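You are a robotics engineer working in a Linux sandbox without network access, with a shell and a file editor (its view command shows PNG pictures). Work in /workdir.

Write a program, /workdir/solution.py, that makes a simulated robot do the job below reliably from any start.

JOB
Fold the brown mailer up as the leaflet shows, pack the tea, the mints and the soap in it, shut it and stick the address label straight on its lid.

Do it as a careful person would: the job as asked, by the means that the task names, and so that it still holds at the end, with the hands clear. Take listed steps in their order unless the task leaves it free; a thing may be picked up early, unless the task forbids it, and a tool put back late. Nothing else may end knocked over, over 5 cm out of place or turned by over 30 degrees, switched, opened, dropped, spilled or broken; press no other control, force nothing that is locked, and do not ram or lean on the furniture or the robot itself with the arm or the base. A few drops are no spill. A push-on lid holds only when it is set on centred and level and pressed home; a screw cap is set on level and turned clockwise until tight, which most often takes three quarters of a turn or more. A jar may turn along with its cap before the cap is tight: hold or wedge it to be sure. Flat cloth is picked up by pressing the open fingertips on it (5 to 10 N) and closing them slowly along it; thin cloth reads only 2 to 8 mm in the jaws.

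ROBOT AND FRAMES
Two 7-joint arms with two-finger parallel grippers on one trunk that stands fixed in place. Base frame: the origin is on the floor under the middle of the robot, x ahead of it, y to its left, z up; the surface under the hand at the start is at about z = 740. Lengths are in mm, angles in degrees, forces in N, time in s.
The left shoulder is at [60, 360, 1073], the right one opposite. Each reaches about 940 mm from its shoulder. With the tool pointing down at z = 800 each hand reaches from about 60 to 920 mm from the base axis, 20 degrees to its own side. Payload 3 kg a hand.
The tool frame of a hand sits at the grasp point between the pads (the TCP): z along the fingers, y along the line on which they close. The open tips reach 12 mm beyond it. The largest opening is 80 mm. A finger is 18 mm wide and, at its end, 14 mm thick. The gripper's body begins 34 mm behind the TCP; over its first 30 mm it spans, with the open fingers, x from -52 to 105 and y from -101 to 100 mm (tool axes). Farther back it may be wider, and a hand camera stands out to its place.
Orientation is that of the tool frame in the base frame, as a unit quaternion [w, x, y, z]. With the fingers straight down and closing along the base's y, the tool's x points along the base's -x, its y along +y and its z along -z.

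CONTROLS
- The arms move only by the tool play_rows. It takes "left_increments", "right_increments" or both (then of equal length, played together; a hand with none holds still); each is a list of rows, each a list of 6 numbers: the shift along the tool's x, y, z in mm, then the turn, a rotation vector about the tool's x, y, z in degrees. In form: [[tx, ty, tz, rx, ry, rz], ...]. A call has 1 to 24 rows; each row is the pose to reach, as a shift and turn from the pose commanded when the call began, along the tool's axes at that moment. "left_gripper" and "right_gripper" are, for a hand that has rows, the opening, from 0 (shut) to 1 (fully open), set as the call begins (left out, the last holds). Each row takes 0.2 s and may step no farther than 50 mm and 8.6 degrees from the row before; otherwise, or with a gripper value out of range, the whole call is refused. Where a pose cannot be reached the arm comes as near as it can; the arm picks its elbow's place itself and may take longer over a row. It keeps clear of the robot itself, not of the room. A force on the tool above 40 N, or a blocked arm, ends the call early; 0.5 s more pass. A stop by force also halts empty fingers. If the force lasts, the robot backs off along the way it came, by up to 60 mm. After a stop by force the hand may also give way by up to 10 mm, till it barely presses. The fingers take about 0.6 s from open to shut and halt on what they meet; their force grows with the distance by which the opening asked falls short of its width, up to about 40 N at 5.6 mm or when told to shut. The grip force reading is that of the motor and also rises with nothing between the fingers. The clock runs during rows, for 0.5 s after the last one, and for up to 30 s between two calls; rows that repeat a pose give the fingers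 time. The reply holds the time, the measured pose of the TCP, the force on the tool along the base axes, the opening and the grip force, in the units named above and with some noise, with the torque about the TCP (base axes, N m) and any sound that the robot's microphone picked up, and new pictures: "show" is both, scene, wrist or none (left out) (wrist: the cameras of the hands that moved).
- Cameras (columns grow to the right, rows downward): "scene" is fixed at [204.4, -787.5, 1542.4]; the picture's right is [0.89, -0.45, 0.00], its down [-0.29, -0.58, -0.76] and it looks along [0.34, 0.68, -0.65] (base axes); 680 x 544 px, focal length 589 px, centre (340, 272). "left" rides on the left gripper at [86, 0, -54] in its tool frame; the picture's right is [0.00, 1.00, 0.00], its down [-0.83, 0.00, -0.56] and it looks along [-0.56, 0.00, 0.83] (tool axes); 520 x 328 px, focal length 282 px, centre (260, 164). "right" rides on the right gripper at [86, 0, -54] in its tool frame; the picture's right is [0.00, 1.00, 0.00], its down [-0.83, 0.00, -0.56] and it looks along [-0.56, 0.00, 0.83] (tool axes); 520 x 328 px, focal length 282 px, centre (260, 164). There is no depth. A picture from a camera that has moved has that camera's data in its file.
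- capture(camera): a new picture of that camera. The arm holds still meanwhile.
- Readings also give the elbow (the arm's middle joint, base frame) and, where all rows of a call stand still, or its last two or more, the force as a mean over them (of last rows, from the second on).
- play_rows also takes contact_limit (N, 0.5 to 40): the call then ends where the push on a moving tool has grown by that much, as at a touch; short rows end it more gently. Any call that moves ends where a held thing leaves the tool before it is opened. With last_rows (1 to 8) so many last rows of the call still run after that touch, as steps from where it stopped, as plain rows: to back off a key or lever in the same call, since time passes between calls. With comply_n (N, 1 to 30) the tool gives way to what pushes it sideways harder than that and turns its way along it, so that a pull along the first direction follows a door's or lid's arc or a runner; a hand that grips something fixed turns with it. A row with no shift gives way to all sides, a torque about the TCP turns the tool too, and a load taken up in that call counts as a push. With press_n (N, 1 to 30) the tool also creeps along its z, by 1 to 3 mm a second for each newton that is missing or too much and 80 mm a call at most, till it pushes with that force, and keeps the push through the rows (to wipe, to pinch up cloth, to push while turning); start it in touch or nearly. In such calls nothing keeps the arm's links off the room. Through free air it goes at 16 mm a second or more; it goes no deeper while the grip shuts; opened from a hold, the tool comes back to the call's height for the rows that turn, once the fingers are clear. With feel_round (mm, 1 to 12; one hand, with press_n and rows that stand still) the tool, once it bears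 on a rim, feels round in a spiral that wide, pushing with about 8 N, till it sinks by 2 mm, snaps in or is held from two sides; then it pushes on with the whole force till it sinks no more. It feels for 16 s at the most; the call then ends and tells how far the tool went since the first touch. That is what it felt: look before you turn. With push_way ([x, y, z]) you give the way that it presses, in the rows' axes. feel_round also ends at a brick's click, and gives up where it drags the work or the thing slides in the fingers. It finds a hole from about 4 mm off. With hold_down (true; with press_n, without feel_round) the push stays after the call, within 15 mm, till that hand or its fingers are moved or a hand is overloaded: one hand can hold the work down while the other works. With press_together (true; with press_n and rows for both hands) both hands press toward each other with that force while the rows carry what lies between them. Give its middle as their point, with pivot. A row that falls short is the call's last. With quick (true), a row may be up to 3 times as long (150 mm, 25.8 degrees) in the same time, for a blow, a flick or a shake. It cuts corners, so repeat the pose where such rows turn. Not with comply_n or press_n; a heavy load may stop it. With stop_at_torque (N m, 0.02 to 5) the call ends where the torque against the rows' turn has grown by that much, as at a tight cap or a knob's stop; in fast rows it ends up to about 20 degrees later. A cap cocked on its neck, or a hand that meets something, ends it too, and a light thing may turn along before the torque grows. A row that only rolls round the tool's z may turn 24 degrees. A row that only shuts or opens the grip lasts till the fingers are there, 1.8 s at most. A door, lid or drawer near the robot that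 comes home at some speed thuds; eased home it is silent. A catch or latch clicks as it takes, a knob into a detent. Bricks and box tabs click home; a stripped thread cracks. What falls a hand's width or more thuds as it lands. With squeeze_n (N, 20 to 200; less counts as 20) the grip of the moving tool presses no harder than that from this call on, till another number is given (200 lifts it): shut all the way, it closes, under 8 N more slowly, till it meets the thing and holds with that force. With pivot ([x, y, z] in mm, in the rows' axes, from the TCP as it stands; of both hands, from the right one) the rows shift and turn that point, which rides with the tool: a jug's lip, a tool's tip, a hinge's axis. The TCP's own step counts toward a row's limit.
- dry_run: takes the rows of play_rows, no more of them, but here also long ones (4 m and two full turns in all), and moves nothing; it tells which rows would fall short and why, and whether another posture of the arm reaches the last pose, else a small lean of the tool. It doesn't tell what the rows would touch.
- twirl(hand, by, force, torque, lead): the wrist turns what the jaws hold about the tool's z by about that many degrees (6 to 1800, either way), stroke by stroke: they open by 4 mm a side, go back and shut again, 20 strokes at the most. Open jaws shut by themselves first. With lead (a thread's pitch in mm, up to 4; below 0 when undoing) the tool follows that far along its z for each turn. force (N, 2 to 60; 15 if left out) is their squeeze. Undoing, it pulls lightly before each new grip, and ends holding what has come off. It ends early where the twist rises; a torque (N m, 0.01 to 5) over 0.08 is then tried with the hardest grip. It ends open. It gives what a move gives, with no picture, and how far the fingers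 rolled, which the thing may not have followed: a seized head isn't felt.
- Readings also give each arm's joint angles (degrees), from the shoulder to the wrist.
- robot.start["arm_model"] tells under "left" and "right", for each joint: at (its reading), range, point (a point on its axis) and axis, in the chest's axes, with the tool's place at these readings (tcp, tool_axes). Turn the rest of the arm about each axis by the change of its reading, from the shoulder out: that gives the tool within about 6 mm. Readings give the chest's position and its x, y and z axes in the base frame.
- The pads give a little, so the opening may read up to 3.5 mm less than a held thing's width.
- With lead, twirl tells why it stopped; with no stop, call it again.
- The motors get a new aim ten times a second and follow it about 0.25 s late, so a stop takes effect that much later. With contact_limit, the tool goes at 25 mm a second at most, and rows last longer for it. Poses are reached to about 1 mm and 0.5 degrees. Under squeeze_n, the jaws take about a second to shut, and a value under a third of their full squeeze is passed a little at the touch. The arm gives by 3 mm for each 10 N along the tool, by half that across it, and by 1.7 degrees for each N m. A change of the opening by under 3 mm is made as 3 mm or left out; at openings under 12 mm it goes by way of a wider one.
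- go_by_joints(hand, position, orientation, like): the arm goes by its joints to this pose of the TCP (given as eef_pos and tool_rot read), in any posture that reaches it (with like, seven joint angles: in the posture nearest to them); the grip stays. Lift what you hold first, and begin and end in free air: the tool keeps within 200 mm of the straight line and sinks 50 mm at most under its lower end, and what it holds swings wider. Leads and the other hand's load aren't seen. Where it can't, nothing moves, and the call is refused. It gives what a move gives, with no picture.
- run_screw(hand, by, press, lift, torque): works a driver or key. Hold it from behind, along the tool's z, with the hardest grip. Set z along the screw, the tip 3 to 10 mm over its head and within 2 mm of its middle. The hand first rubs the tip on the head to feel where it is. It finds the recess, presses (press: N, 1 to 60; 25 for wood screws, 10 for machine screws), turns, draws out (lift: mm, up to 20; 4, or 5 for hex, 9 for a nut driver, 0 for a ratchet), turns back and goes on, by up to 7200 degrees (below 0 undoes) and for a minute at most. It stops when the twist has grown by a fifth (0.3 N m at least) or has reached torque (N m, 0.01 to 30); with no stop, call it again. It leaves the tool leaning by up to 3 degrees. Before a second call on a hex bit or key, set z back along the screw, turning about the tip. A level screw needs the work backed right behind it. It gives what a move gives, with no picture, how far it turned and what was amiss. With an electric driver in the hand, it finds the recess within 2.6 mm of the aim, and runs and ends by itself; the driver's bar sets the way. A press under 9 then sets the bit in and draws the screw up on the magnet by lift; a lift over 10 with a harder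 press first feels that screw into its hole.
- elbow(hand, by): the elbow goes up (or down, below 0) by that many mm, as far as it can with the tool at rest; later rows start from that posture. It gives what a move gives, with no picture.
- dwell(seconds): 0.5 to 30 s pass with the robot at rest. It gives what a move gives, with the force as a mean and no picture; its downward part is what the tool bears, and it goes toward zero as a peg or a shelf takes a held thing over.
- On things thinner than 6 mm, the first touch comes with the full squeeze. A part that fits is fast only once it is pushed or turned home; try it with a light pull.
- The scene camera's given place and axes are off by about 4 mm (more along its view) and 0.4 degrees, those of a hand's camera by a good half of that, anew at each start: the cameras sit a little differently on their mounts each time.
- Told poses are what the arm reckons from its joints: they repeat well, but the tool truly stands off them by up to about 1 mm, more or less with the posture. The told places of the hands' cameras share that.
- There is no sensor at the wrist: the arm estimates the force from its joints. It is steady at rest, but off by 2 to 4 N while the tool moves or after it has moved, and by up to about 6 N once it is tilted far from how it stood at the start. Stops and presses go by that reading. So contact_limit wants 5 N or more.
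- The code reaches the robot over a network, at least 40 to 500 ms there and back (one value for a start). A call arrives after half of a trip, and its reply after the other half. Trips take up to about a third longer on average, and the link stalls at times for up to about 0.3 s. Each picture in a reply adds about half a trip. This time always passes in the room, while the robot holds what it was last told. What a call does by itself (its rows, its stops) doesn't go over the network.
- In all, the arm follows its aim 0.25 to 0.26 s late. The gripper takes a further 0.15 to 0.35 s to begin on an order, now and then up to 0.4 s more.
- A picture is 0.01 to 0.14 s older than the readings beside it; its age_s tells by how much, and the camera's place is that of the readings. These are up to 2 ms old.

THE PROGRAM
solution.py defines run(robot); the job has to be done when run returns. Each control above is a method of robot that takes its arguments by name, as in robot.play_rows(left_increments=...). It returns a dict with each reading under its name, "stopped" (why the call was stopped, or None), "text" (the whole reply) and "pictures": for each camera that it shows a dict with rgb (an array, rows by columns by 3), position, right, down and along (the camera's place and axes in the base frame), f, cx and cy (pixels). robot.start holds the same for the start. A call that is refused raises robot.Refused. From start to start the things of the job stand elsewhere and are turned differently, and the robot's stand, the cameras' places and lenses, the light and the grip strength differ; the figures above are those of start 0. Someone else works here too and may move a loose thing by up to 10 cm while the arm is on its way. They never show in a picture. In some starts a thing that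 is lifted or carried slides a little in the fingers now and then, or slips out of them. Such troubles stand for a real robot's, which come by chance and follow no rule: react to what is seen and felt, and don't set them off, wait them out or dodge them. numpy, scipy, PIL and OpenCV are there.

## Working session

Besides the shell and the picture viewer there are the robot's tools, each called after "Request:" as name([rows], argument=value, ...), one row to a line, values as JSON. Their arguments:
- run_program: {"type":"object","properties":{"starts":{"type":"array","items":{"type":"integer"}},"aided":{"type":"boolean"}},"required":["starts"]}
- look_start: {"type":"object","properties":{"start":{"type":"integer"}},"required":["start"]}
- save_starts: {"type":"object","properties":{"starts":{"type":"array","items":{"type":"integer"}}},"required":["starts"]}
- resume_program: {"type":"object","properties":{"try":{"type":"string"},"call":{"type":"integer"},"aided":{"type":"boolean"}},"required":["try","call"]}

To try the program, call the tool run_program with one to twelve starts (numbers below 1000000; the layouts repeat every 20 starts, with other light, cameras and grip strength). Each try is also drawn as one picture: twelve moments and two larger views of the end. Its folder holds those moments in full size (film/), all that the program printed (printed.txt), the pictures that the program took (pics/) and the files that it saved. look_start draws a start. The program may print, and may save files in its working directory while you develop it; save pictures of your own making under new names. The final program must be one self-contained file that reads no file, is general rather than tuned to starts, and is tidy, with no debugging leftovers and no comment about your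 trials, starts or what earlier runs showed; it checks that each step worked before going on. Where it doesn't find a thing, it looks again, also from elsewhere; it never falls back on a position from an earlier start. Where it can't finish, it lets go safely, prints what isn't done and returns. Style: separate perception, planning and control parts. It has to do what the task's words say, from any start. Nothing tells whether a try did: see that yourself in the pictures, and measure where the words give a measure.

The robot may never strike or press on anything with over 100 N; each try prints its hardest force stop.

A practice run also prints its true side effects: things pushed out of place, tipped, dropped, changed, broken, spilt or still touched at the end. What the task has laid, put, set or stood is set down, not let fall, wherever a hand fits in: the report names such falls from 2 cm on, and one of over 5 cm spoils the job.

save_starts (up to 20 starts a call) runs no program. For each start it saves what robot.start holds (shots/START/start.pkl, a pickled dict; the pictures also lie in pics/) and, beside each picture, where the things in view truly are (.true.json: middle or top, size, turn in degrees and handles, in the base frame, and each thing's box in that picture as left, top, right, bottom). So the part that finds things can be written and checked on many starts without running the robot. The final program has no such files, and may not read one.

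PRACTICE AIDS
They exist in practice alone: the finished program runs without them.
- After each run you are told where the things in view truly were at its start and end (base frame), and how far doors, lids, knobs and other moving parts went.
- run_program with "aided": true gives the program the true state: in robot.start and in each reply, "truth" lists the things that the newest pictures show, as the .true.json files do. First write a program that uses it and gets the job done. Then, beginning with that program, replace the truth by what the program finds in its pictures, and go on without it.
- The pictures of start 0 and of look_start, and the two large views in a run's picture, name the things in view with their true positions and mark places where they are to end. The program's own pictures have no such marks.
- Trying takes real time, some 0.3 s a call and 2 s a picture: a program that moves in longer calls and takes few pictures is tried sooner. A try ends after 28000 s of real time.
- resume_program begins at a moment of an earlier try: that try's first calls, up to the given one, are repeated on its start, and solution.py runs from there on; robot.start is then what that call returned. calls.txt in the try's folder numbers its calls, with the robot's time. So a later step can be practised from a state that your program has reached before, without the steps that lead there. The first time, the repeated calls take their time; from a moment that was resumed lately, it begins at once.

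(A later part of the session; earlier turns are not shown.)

View /workdir/runs/073_start30/film.png

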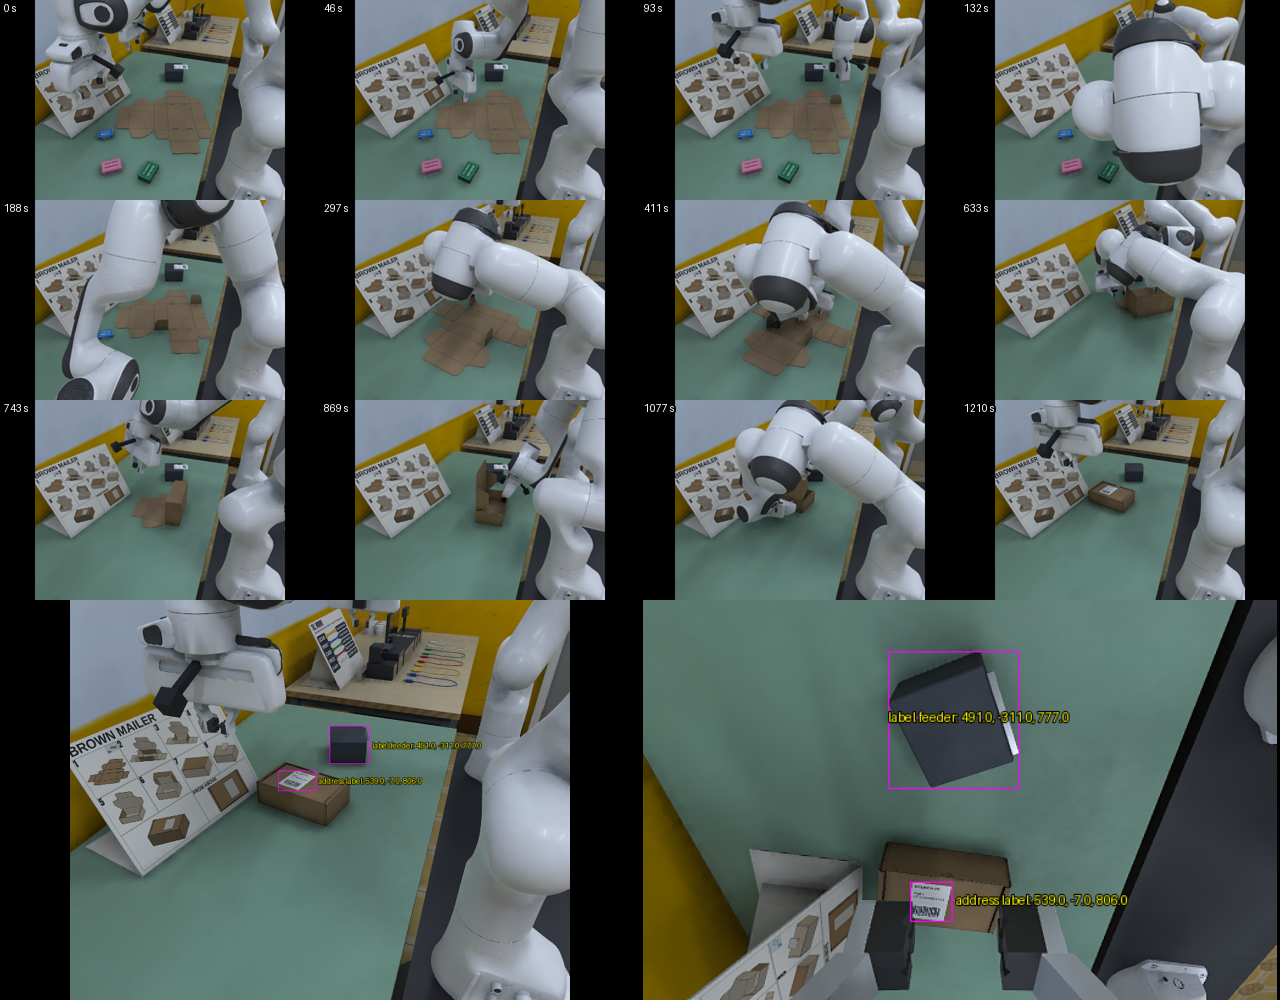

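```bash
cd /workdir && wc -l src/* && cat src/10_geometry.py src/20_things.py src/30_perception.py
```

```text
  127 src/10_geometry.py
  213 src/20_things.py
  310 src/30_perception.py
  124 src/40_arm.py
  272 src/50_moves.py
  219 src/60_placement.py
   94 src/65_acts.py
   92 src/70_control.py
  307 src/75_bench.py
  319 src/80_job.py
 2077 total
"""Folds a mailer, packs three things in it, shuts it and sticks the address label on its lid.

The parts of the file, in order: geometry, models of the things, perception, planning (the arms,
the hands' paths, where to work), control, and the job. Lengths are in mm, angles in degrees and
forces in N. A pose is a 4 x 4 matrix; a place is (x, y, yaw) on the table.
"""
import contextlib
import copy
import itertools
import math
from collections import Counter, namedtuple

import cv2
import numpy as np
from scipy import sparse
from scipy.spatial.transform import Rotation

# ======================================================================================
# Geometry
# ======================================================================================

TABLE = 740.0
HANDS = ('left', 'right')
OTHER = {'left': 'right', 'right': 'left'}
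SIDES = (-1, 1)


def vec(*values):
    return np.array(values, float)


def cos_sin(angle):
    return math.cos(math.radians(angle)), math.sin(math.radians(angle))


def wrapped(angle, period=360):
    return (angle + period / 2) % period - period / 2


def rot_x(angle):
    c, s = cos_sin(angle)
    return np.array([[1, 0, 0], [0, c, -s], [0, s, c]])


def rot_y(angle):
    c, s = cos_sin(angle)
    return np.array([[c, 0, s], [0, 1, 0], [-s, 0, c]])


def rot_z(angle):
    c, s = cos_sin(angle)
    return np.array([[c, -s, 0], [s, c, 0], [0, 0, 1]])


def rot_vec(vector):
    return cv2.Rodrigues(np.radians(np.asarray(vector, float)))[0]


def turn_of(axes):
    return Rotation.from_matrix(axes).as_rotvec(degrees=True)


def pose(point=(0, 0, 0), axes=np.eye(3)):
    matrix = np.eye(4)
    matrix[:3, :3], matrix[:3, 3] = axes, point
    return matrix


def turned_about(point, axes):
    return pose(point - axes @ point, axes)


def frame_of(place):
    return pose((place[0], place[1], TABLE), rot_z(place[2]))


def place_of(frame):
    return vec(frame[0, 3], frame[1, 3], math.degrees(math.atan2(frame[1, 0], frame[0, 0])))


def distance_between(place, other):
    """A degree of yaw counts as 2 mm."""
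    return math.hypot(*(place[:2] - other[:2]), 2 * wrapped(place[2] - other[2]))


def moved(frame, points):
    """The points in the parent frame; with a stack of frames, once for each."""
    shift = frame[..., None, :3, 3] if frame.ndim > 2 else frame[:3, 3]
    return np.asarray(points, float) @ frame[..., :3, :3].swapaxes(-1, -2) + shift


def mirrored(hand_pose, side, end=1):
    return np.diag([side, end, 1.0, 1]) @ hand_pose @ np.diag([1, side * end, 1.0, 1])


def raised(hand_pose, by):
    return pose((0, 0, by)) @ hand_pose


def backed(hand_pose, by):
    return hand_pose @ pose((0, 0, -by))


def spaced(start, poses, step, turn):
    """The poses after start, with more put between them so that no step or turn is longer than given."""
    result = []
    for goal in poses:
        shift, swing = goal[:3, 3] - start[:3, 3], turn_of(start[:3, :3].T @ goal[:3, :3])
        count = max(1, math.ceil(np.linalg.norm(shift) / step), math.ceil(np.linalg.norm(swing) / turn))
        result += [pose(start[:3, 3] + shift * i / count, start[:3, :3] @ rot_vec(swing * i / count))
                   for i in range(1, count + 1)]
        start = goal
    return result


def from_table(table, key):
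    """The row of a table at the given value of its first column, without that column."""
    columns = np.array(table, float).T
    return [np.interp(key, columns[0], column) for column in columns[1:]]


def box_distance(points, place, size):
    """Distance of points from a box that stands on the table; below 0 inside it."""
    local = moved(np.linalg.inv(frame_of(place)), points)
    beyond = np.stack([abs(local[..., 0]) - size[0] / 2, abs(local[..., 1]) - size[1] / 2,
                       local[..., 2] - size[2]], -1)
    return np.linalg.norm(np.maximum(beyond, 0), axis=-1) + np.minimum(beyond.max(-1), 0)
# ======================================================================================
# Models of the things
# ======================================================================================

# A flat slab; all but the first of a thing hang on a parent by a hinge (point, direction).
Part = namedtuple('Part', 'outline low high colour parent hinge', defaults=(None, None))

# The mailer's frame: origin under the middle of the base, x along it, y toward the lid.
CARD = 3.0
MID = CARD / 2
HALF_DEPTH = 61.5
WALL_HEIGHT = 65.1
LID_LENGTH = 119.5
SIDE_HINGE = 103.2
EAR_HINGE, EAR_LENGTH = 99.9, 57.6
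WING_HINGE, WING_LENGTH = 92.0, 56.0
LID_HINGE = HALF_DEPTH + WALL_HEIGHT
TUCK_HINGE = LID_HINGE + LID_LENGTH
EARS = [('ear', side, end) for end in SIDES for side in SIDES]
FLAPS = EARS + [('wing', side) for side in SIDES]

ITEM_SIZES = {'tea': (72, 46, 21), 'mints': (62, 42, 18), 'soap': (70, 48, 21)}
FEEDER_SIZE = (120, 118, 75)
LABEL_SIZE = (62, 85)
LABEL_AHEAD = 42.0
LEAFLET_HEIGHT, LEAFLET_SLOPE = 270, 0.34

CELL = 5.0
CELLS = np.stack(np.meshgrid(np.arange(0, 1250, CELL), np.arange(-900, 900, CELL), indexing='ij'), -1)


def rectangle(x0, x1, y0, y1):
    return np.array([(x0, y0), (x1, y0), (x1, y1), (x0, y1)], float)


def centred(size, y=0):
    return rectangle(-size[0] / 2, size[0] / 2, y - size[1] / 2, y + size[1] / 2)


def mailer_parts():
    def panel(outline, parent=None, hinge=None):
        return Part(np.array(outline, float), 0, CARD, 'card', parent, hinge)

    def both_halves(half):
        return half + [(-x, y) for x, y in reversed(half)]

    parts = {
        'base': panel(centred((2 * SIDE_HINGE, 2 * HALF_DEPTH))),
        'front': panel(both_halves([(5, -118), (10, -126.7), (100, -126.7), (100, -HALF_DEPTH)]),
                       'base', ((0, -HALF_DEPTH), (-1, 0))),
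        'back': panel(rectangle(-100, 100, HALF_DEPTH, LID_HINGE), 'base', ((0, HALF_DEPTH), (1, 0))),
        'lid': panel(rectangle(-WING_HINGE, WING_HINGE, LID_HINGE, TUCK_HINGE), 'back', ((0, LID_HINGE), (1, 0))),
        'tuck': panel(both_halves([(87.3, TUCK_HINGE), (87.3, 285), (82, 298), (68, 304)]),
                      'lid', ((0, TUCK_HINGE), (1, 0))),
    }
    ear = [(EAR_HINGE, 65), (154, 65), (157.5, 68.5), (157.5, 109), (133, 123), (EAR_HINGE, 125)]
    lining = [(238.3, 21), (241, 23), (241, 42), (238.3, 44), (238.3, 56.3), (175, 59)]
    wing = [(WING_HINGE, 129.5), (100, 129.5), (112, 135), (125, 146), (137, 161), (148, 179), (148, 220),
            (WING_HINGE, 239)]
    for side in SIDES:
        def flap(outline, parent, hinge_x):
            return panel(np.array(outline) * (side, 1), parent, ((side * hinge_x, 0), (0, -side)))

        parts['ear', side, -1] = flap(np.array(ear) * (1, -1), 'front', EAR_HINGE)
        parts['ear', side, 1] = flap(ear, 'back', EAR_HINGE)
        parts['wall', side] = flap(rectangle(SIDE_HINGE, 168.3, -63, 63), 'base', SIDE_HINGE)
        parts['rim', side] = flap(rectangle(168.3, 175, -59.3, 59.3), ('wall', side), 168.3)
        parts['lining', side] = flap(lining + [(x, -y) for x, y in reversed(lining)], ('rim', side), 175)
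        parts['wing', side] = flap(wing, 'lid', WING_HINGE)
    return parts


class Thing:
    """Slabs that stand at a place on the table, with the angles of the hinges between them."""

    def __init__(self, parts, place=None):
        self.parts, self.place = parts, place
        self.angles = {}
        self.lies_on = next(iter(parts))

    @property
    def frame(self):
        return frame_of(self.place)

    def like(self, place=None, angles=(), lies_on=None):
        other = copy.copy(self)
        other.place = self.place if place is None else np.array(place, float)
        other.angles = {**self.angles, **dict(angles)}
        other.lies_on = lies_on or self.lies_on
        return other

    def local_frames(self):
        frames = {}
        for name, part in self.parts.items():
            frames[name] = np.eye(4) if part.parent is None else frames[part.parent]
            if self.angles.get(name):
                point, direction = part.hinge
                frames[name] = frames[name] @ turned_about(vec(*point, MID), rot_vec(vec(*direction, 0) * self.angles[name]))
        level = np.linalg.inv(frames[self.lies_on])
        return {name: level @ frame for name, frame in frames.items()}

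    def frames(self):
        frame = self.frame
        return {name: frame @ local for name, local in self.local_frames().items()}

    def outline_points(self, spacing=20):
        """Points along the edges of all slabs, in the thing's own frame."""
        frames = self.local_frames()
        return np.vstack([moved(frames[name], lifted(along_outline(part.outline, spacing)[0], part.high))
                          for name, part in self.parts.items()])


class Mailer(Thing):
    def angle(self, hinge):
        return self.angles.get(hinge, 0)

    def stands(self, flap):
        return self.angle(flap) > 78

    def side_shape(self, side):
        """The angle of a side wall that is not locked, and of its lining from it."""
        angles = self.angle(('wall', side)), self.angle(('rim', side)) + self.angle(('lining', side))
        return tuple(min(angle, 90) * (angle > 8) for angle in angles)

    def locked(self, side):
        return all(self.angle(hinge) == angle for hinge, angle in side_locked(side).items())

    @property
    def wall_angles(self):
        return max(self.angle('back'), 0), max(self.angle('front'), 0)

    @property
    def boxed(self):
        return self.lies_on == 'base' and all(map(self.locked, SIDES))

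    @property
    def shut(self):
        return bool(self.angle('lid') > 86)


def side_locked(side):
    return {('wall', side): 90, ('rim', side): 80, ('lining', side): 99.5}


def lifted(points, height):
    return np.c_[points, np.full(len(points), float(height))]


def along_outline(outline, spacing):
    """Points along a polygon, and its direction at each."""
    points, directions = [], []
    for a, b in zip(outline, np.roll(outline, -1, 0)):
        length = np.linalg.norm(b - a)
        count = max(1, round(length / spacing))
        points += [a + (b - a) * (i + 0.5) / count for i in range(count)]
        directions += [(b - a) / length] * count
    return np.array(points), np.array(directions)


def new_item(name):
    """Its slab is the coloured part, within the pale rim."""
    return Thing({name: Part(centred(vec(*ITEM_SIZES[name]) - 2), 0, ITEM_SIZES[name][2], name)})


def new_feeder():
    top = FEEDER_SIZE[2]
    return Thing({'feeder': Part(centred(FEEDER_SIZE), 0, top, 'dark'),
                  'label': Part(centred(LABEL_SIZE, -LABEL_AHEAD), top, top, 'white')})


def new_label(height):
    return Thing({'label': Part(centred(LABEL_SIZE), height, height, 'white')})


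class Room:
    """The table, and what stands on it beside the mailer. The two masks lie over CELLS."""

    def __init__(self, table, leaflet):
        def distances(mask):
            return cv2.distanceTransform(np.pad(mask, 1).astype(np.uint8), cv2.DIST_L2, 5)[1:-1, 1:-1] * CELL

        self.inland_map = distances(table) - distances(~table)
        self.leaflet_map = distances(~leaflet) - distances(leaflet)
        self.feeder, self.items = None, {}
        # Hands and postures from which a move has failed here.
        self.shunned = []

    @staticmethod
    def read(image, points):
        index = ((points[..., :2] - CELLS[0, 0]) / CELL + 0.5).astype(int).clip(0, np.array(image.shape) - 1)
        return image[index[..., 0], index[..., 1]]

    def inland(self, points):
        """How far the points are from the table's edge; below 0 beyond it."""
        return self.read(self.inland_map, points)

    def clearance(self, points, feeder=True):
        """Distance of the points from the leaflet, the feeder and the robot's stand."""
        height = points[..., 2] - TABLE
        under_slope = points - height[..., None] * vec(LEAFLET_SLOPE, 0, 0)
        distances = [np.maximum(self.read(self.leaflet_map, under_slope), height - LEAFLET_HEIGHT),
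                     np.maximum(np.hypot(points[..., 0] - 60, abs(points[..., 1]) - 360) - 85, height - 420),
                     np.maximum(points[..., 0] - 150, height - 10)]
        if feeder and self.feeder:
            distances.append(box_distance(points, self.feeder.place, FEEDER_SIZE))
            distances.append(box_distance(points, place_of(self.feeder.frame @ pose((0, -LABEL_AHEAD, 0))),
                                          (*LABEL_SIZE, FEEDER_SIZE[2])))
        return np.min(distances, 0)

    def items_near(self, points, radii=0):
        """For each item still on the table, its least distance from each set of points."""
        return {name: (box_distance(points, item.place, ITEM_SIZES[name]) - radii).min(-1)
                for name, item in self.items.items()}
# ======================================================================================
# Perception
# ======================================================================================

# Colours as (ln red/green, ln blue/green), counted from that of the table in the same picture.
TABLE_CHROMA = vec(-0.25, -0.09)
CHROMAS = {'table': (0, 0), 'card': (0.41, -0.13), 'grey': (0.22, 0.15), 'tea': (-0.42, -0.12),
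           'mints': (-0.28, 0.55), 'soap': (0.68, 0.32)}
# How far a camera may sit from its told place: shift, then turn, in its own axes.
MOUNT_SPREAD = vec(2.5, 2.5, 4, 0.25, 0.25, 0.25)
# The share of a hand camera's rows, from the top, that never shows its own fingers.
FINGER_FREE = 0.73
# Edges are measured in pixels as they would be from this distance, however near the camera is.
FIT_DISTANCE = 450

Fit = namedtuple('Fit', 'thing edges share doubt')


def filled(mask):
    """Each patch of the mask made convex, so that print leaves no holes in it."""
    solid = cv2.medianBlur(mask.astype(np.uint8), 3)
    outlines = cv2.findContours(cv2.morphologyEx(solid, cv2.MORPH_CLOSE, np.ones((5, 5))), cv2.RETR_EXTERNAL, cv2.CHAIN_APPROX_SIMPLE)[0]
    for outline in outlines:
        cv2.fillConvexPoly(solid, cv2.convexHull(outline), 1)
    return solid > 0


class View:
    """One picture, sorted into colours. mounts holds the corrections to the cameras' told places."""

    def __init__(self, camera, picture, mounts):
        self.camera, self.mounts = camera, mounts
        self.told = pose(picture['position'], np.array([picture[axis] for axis in ('right', 'down', 'along')]).T)
        self.focal, self.centre = picture['f'], vec(picture['cx'], picture['cy']) - 0.5
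        rgb = cv2.GaussianBlur(np.asarray(picture['rgb'], np.float32), (0, 0), 0.7) + 2
        self.shape = rgb.shape[:2]
        chroma = np.log(rgb[..., ::2] / rgb[..., 1:2])
        table, level = TABLE_CHROMA, 120
        for reach in (0.14, 0.1, 0.07):
            near = np.linalg.norm(chroma[::3, ::3] - table, axis=-1) < reach
            if near.mean() > 0.02:
                table, level = np.median(chroma[::3, ::3][near], 0), np.median(rgb[::3, ::3, 1][near])
        self.chroma, self.light = chroma - table.astype(np.float32), rgb[..., 1] / np.float32(level)
        nearest = np.argmin([((self.chroma - colour) ** 2).sum(-1) for colour in CHROMAS.values()], 0)
        self.colours = {name: (nearest == i) & (self.light > 0.15) for i, name in enumerate(CHROMAS)}
        grey = nearest == list(CHROMAS).index('grey')
        grey[int(FINGER_FREE * len(grey)):] = False
        self.colours.update(grey=grey & (self.light > 0.75), dark=grey & (self.light < 0.75), white=grey & (self.light > 1.05))
        for name in ITEM_SIZES:
            self.colours[name] = filled(self.colours[name])
            self.colours['table'] &= ~self.colours[name]

    def confine(self, room):
        """Drops the card's colour where it shows the floor or the leaflet's drawings."""
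        points = self.on_level(np.indices(self.shape)[::-1].reshape(2, -1).T, TABLE)
        self.colours['card'] &= ((room.inland(points) > 10) & (room.read(room.leaflet_map, points) > 0)).reshape(self.shape)
        return self

    def frame(self, mount=None):
        mount = self.mounts[self.camera] if mount is None else mount
        return self.told @ pose(mount[:3], rot_vec(mount[3:]))

    def project(self, points, mount=None):
        local = moved(np.linalg.inv(self.frame(mount)), points)
        return self.centre + self.focal * local[..., :2] / np.maximum(local[..., 2:], 1)

    def on_level(self, pixels, height):
        frame = self.frame()
        rays = lifted((pixels - self.centre) / self.focal, 1) @ frame[:3, :3].T
        return frame[:3, 3] + rays * (height - frame[2, 3]) / np.minimum(rays[:, 2:], -1e-3)

    def holds(self, pixels):
        return ((pixels >= 0) & (pixels <= (self.shape[1] - 1, self.shape[0] - 1))).all(-1)

    def read(self, image, pixels):
        """The image at the nearest pixels; 0 outside the picture."""
        inside = self.holds(pixels)
        index = np.where(inside[..., None], pixels + 0.5, 0).astype(int)
        return image[index[..., 1], index[..., 0]] * inside

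    def contrast(self, colour):
        """An image that is about 1 on the colour and 0 on what it is told from."""
        if colour == 'white':
            return self.light
        if colour in ITEM_SIZES:
            return self.colours[colour].astype(np.float32)
        way = np.array(CHROMAS[colour], np.float32)
        return self.chroma @ (way / (way @ way))

    def ground(self, colour):
        """Where the picture shows what a thing of this colour stands out from."""
        if colour == 'white':
            return self.colours['table'] | self.colours['card'] | self.colours['dark']
        return self.colours['table'] | (self.colours['card'] & (colour in ITEM_SIZES))

    def evidence(self, colour):
        return self.colours[colour].astype(np.int8) - self.ground(colour)

    def silhouette(self, thing, colour):
        mask = np.zeros(self.shape, np.uint8)
        for name, frame in thing.frames().items():
            part = thing.parts[name]
            if part.colour == colour:
                low, high = (self.project(moved(frame, lifted(part.outline, z))) for z in (part.low, part.high))
                walls = np.stack([low, np.roll(low, 1, 0), np.roll(high, 1, 0), high], 1)
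                for face in (low, high, *walls):
                    cv2.fillPoly(mask, [np.round(face.clip(-9999, 9999) * 16).astype(np.int32)], 1, shift=4)
        return mask


def best_place(thing, views, around, yaws):
    """Coarse search for the place at which the thing's slabs, with their middle near a point, fall on their own colours."""
    frames, spots = thing.local_frames(), {}
    spacing = math.sqrt(sum(cv2.contourArea(part.outline.astype(np.float32)) for part in thing.parts.values()) / 250)
    for name, part in thing.parts.items():
        axes = [np.arange(low + (high - low) % spacing / 2, high, spacing) for low, high in zip(part.outline.min(0), part.outline.max(0))]
        inner = [p for p in itertools.product(*axes) if cv2.pointPolygonTest(part.outline.astype(np.float32), p, False) > 0]
        heights = np.resize((part.high, part.low), len(inner))
        spots.setdefault(part.colour, []).extend(moved(frames[name], np.c_[np.reshape(inner, (-1, 2)), heights]))
    middle = np.vstack(list(spots.values())).mean(0) * (1, 1, 0)
    evidence = [(view, spots[colour] - middle, view.evidence(colour)) for view in views for colour in spots]
    steps = np.linspace(-1, 1, 9)
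    centre, reach, turn = around[:2], 3.5 * spacing, yaws[1] - yaws[0]
    for _ in range(3):
        shifts = lifted(centre + reach * np.array(list(itertools.product(steps, steps))), TABLE)
        scores = np.array([sum(view.read(image, view.project(shifts[:, None] + points @ rot_z(yaw).T)).sum(1)
                               for view, points, image in evidence) for yaw in yaws])
        row, column = np.unravel_index(scores.argmax(), scores.shape)
        centre, yaw = shifts[column, :2], yaws[row]
        reach, yaws, turn = reach / 2.5, yaw + turn * steps, turn / 2.5
    return vec(*centre - (rot_z(yaw) @ middle)[:2], wrapped(yaw))


def best_angle(thing, views, hinge):
    """The hinge's angle at which the mailer's silhouette explains the pictures best; in doubt, the one it has."""
    evidence = [view.evidence('card') for view in views]

    def score(angle):
        guess = thing.like(angles={hinge: angle})
        return (sum(int(image[view.silhouette(guess, 'card') > 0].sum()) for view, image in zip(views, evidence))
                - abs(angle - thing.angles.get(hinge, 0)) / 2)
    coarse = max(range(-6, 127, 12), key=score)
    return float(max(range(coarse - 9, coarse + 10, 3), key=score))


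def match_edges(thing, view, colour, reach):
    """Where the picture shows the silhouette's edges: (part, its points, normals, pixels found) for each part."""
    mask, contrast = view.silhouette(thing, colour), view.contrast(colour)
    offsets = np.arange(-reach - 2.5, reach + 2.6, 0.5)
    matches = []
    for name, frame in thing.frames().items():
        part = thing.parts[name]
        if part.colour != colour:
            continue
        flat, direction = along_outline(part.outline, 4)
        low, high = (view.project(moved(frame, lifted(flat, z))) for z in (part.low, part.high))
        tangent = view.project(moved(frame, lifted(flat + direction, part.high))) - high
        zoom = max(1, FIT_DISTANCE / np.linalg.norm(moved(frame, (*flat.mean(0), part.high)) - view.told[:3, 3]))
        normal = zoom * tangent[:, ::-1] * (1, -1) / (np.linalg.norm(tangent, axis=1, keepdims=True) + 1e-9)
        for way in (normal, -normal):
            upper = ((high - low) * way).sum(1) >= 0
            pixel = np.where(upper[:, None], high, low)
            line = pixel[:, None] + offsets[:, None] * way[:, None]
            free = view.holds(line).all(1) & (view.read(mask, pixel + 2 * way) + view.read(mask, pixel + 4 * way) == 0)
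            free &= view.read(mask, pixel - 3 * way) > 0
            if not free.any():
                continue
            line = line[free].astype(np.float32)
            profile = cv2.remap(contrast, line[..., 0], line[..., 1], cv2.INTER_LINEAR)
            own, ground = view.read(view.colours[colour], line), view.read(view.ground(colour), line)
            drop = np.where(own[:, :-10] & ground[:, 10:], profile[:, 3:-7] - profile[:, 7:-3], 0)
            around = drop.argmax(1)[:, None] + np.arange(11)
            window = np.take_along_axis(profile, around, 1)
            inner, outer = window[:, :2].mean(1, keepdims=True), window[:, -2:].mean(1, keepdims=True)
            cover = ((window - outer) / np.maximum(inner - outer, 0.1)).clip(0, 1).sum(1)
            offset = offsets[around[:, 0]] + 0.5 * (cover - 0.5)
            clear = drop.max(1) > 0.2
            wrong = ~clear & (own.all(1) | ground.all(1))
            points = np.c_[flat, np.where(upper, part.high, part.low)][free]
            found = pixel[free] + np.where(clear, offset, np.nan)[:, None] * way[free]
            matches.append((name, points[clear | wrong], way[free][clear | wrong] / zoom ** 2, found[clear | wrong]))
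    return matches


def fit_edges(thing, views, colour, hinges=(), calibrate=False):
    """Refines the thing's place and named hinges, and the cameras' mounts if asked, by its edges.

    edges counts the points of its edges in plain sight, share is the part of them that lie where the result
    has them, and doubt is how far the thing could be off, in mm.
    """
    mounts = views[0].mounts
    cameras = sorted({view.camera for view in views}) if calibrate else []
    own = 3 + len(hinges)
    values = np.r_[thing.place, [thing.angles.get(name, 0) for name in hinges], *[mounts[c] for c in cameras]]
    expected = np.r_[values[:own], np.zeros(6 * len(cameras))]
    spread = np.r_[50, 50, 30, [15] * len(hinges), np.tile(MOUNT_SPREAD, len(cameras))]

    def guess(values):
        return thing.like(values[:3], zip(hinges, values[3:own]))

    def misses(values, matches):
        frames, tried = guess(values).frames(), dict(zip(cameras, values[own:].reshape(-1, 6)))
        return np.concatenate([[]] + [((view.project(moved(frames[name], points), tried.get(view.camera)) - found) * way).sum(1)
                                      for view, (name, points, way, found) in matches])

    for reach, tolerance in ((9, 5), (6, 2.5), (3, 1.2), (2, 0.8), (2, 0.8)):
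        matches = [(view, match) for view in views for match in match_edges(guess(values), view, colour, reach)]
        miss = misses(values, matches)
        seen = ~np.isnan(miss)
        slopes = np.array([misses(values + step, matches) - miss for step in 0.01 * np.eye(len(values))]).T[seen] / 0.01
        change = np.zeros(len(values))
        for _ in range(4):
            weight = 0.25 / (1 + ((miss[seen] + slopes @ change) / tolerance) ** 2) ** 2
            information = slopes.T * weight @ slopes + np.diag(spread ** -2.0)
            change = -np.linalg.solve(information, slopes.T * weight @ miss[seen] + (values - expected) / spread ** 2)
        values = values + change
        mounts.update(zip(cameras, values[own:].reshape(-1, 6)))
    size = np.ptp(thing.outline_points()[:, :2], axis=0).max() / 2
    doubt = np.sqrt(np.diag(np.linalg.inv(information))[:3]) * (1, 1, math.radians(size))
    return Fit(guess(values), len(miss), np.sum(abs(miss) < 1.5) / max(len(miss), 20), doubt.max())


def from_above_map(views, images, height):
    """The sum of the views' images, laid over CELLS on a level above the table."""
    points = lifted(CELLS.reshape(-1, 2), TABLE + height)
    return sum(view.read(image, view.project(points)).astype(int) for view, image in zip(views, images)).reshape(CELLS.shape[:2])


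def patches(mask, least_area):
    """The cells of each solid patch in a mask over CELLS, the largest first."""
    mask = cv2.morphologyEx(mask.astype(np.uint8), cv2.MORPH_CLOSE, np.ones((3, 3)))
    count, labels, stats, _ = cv2.connectedComponentsWithStats(cv2.morphologyEx(mask, cv2.MORPH_OPEN, np.ones((3, 3))))
    areas = stats[:, cv2.CC_STAT_AREA] * CELL ** 2
    return [labels == i for i in sorted(range(1, count), key=lambda i: -areas[i]) if areas[i] > least_area]


def hull_of(masks):
    hull = np.zeros(CELLS.shape[:2], np.uint8)
    if masks:
        cv2.fillConvexPoly(hull, cv2.convexHull(np.argwhere(np.any(masks, 0))[:, ::-1].astype(np.int32)), 1)
    return hull > 0


def read_room(views):
    """The table is what shows its colour; the leaflet is the largest pale patch that hides it from every view."""
    bare, pale = (from_above_map(views, [view.colours[colour] for view in views], 0) > 0 for colour in ('table', 'grey'))
    table = hull_of(patches(bare, 10000))
    return Room(table, hull_of(patches(pale & table & ~bare, 10000)[:1]))


def trusted(fit):
    return fit is not None and fit.share > 0.6 and fit.doubt < 2


def search(thing, views, colour, room, yaws=np.arange(-180, 180, 10)):
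    """Looks for the thing all over the table; gives the best fit, or None."""
    frames = thing.local_frames()
    height = np.mean([moved(frames[name], (*part.outline.mean(0), part.high))[2]
                      for name, part in thing.parts.items() if part.colour == colour])
    votes = from_above_map(views, [view.evidence(colour) for view in views], height)
    fits = [fit_edges(thing.like(best_place(thing, views, CELLS[patch].mean(0), yaws)), views, colour)
            for patch in patches((votes > 0) & (room.inland_map > -30) & (room.leaflet_map > 20), 800)[:2]]
    return max(fits, key=lambda fit: fit.share, default=None)


def refound(thing, views, colour, room):
    """The thing where it was, else wherever it now is; None if the views don't show it."""
    fit = fit_edges(thing, views, colour) if thing.place is not None else None
    fit = fit if trusted(fit) else search(thing, views, colour, room)
    return fit.thing if trusted(fit) else None


def read_hinges(mailer, views, hinges):
    for _ in range(2):
        for hinge in hinges:
            mailer = mailer.like(angles={hinge: best_angle(mailer, views, hinge)})
        mailer = fit_edges(mailer, views, 'card').thing
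    return fit_edges(mailer, views, 'card', hinges)


def read_mailer(shapes, views, room, hinges):
    """The mailer in whichever of the shapes fits best, with the named hinges measured; None if none fits."""
    fits = [read_hinges(shape, views, hinges) for shape in shapes]
    if max(fit.share for fit in fits) < 0.85:
        found = [search(shape, views, 'card', room, shape.place[2] + np.arange(-60, 61, 10)) for shape in shapes]
        fits += [read_hinges(fit.thing, views, hinges) for fit in found if fit]
    best = max(fits, key=lambda fit: fit.share)
    return best.thing if trusted(best) else None


def lies_inside(name, mailer, views):
    """Whether the item's colour shows on a level within the open box."""
    points = moved(mailer.frame, lifted(np.mgrid[-92:93:4, -56:57:4].reshape(2, -1).T, CARD + ITEM_SIZES[name][2]))
    return max(view.read(view.colours[name], view.project(points)).sum() for view in views) * 16 > 600


def label_shows(label, views):
    """Whether one of the views shows the label where it is thought to be."""
    part = label.parts['label']
    points = moved(label.frame, lifted(part.outline.mean(0) + np.mgrid[-26:27:4, -36:37:4].reshape(2, -1).T, part.high))
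    return max(view.read(view.colours['white'], view.project(points)).mean() for view in views) > 0.4


class Eyes:
    def __init__(self, robot):
        self.robot = robot
        self.mounts = {hand: np.zeros(6) for hand in HANDS}

    def view(self, hand):
        return View(hand, self.robot.capture(camera=hand)['pictures'][hand], self.mounts)
```

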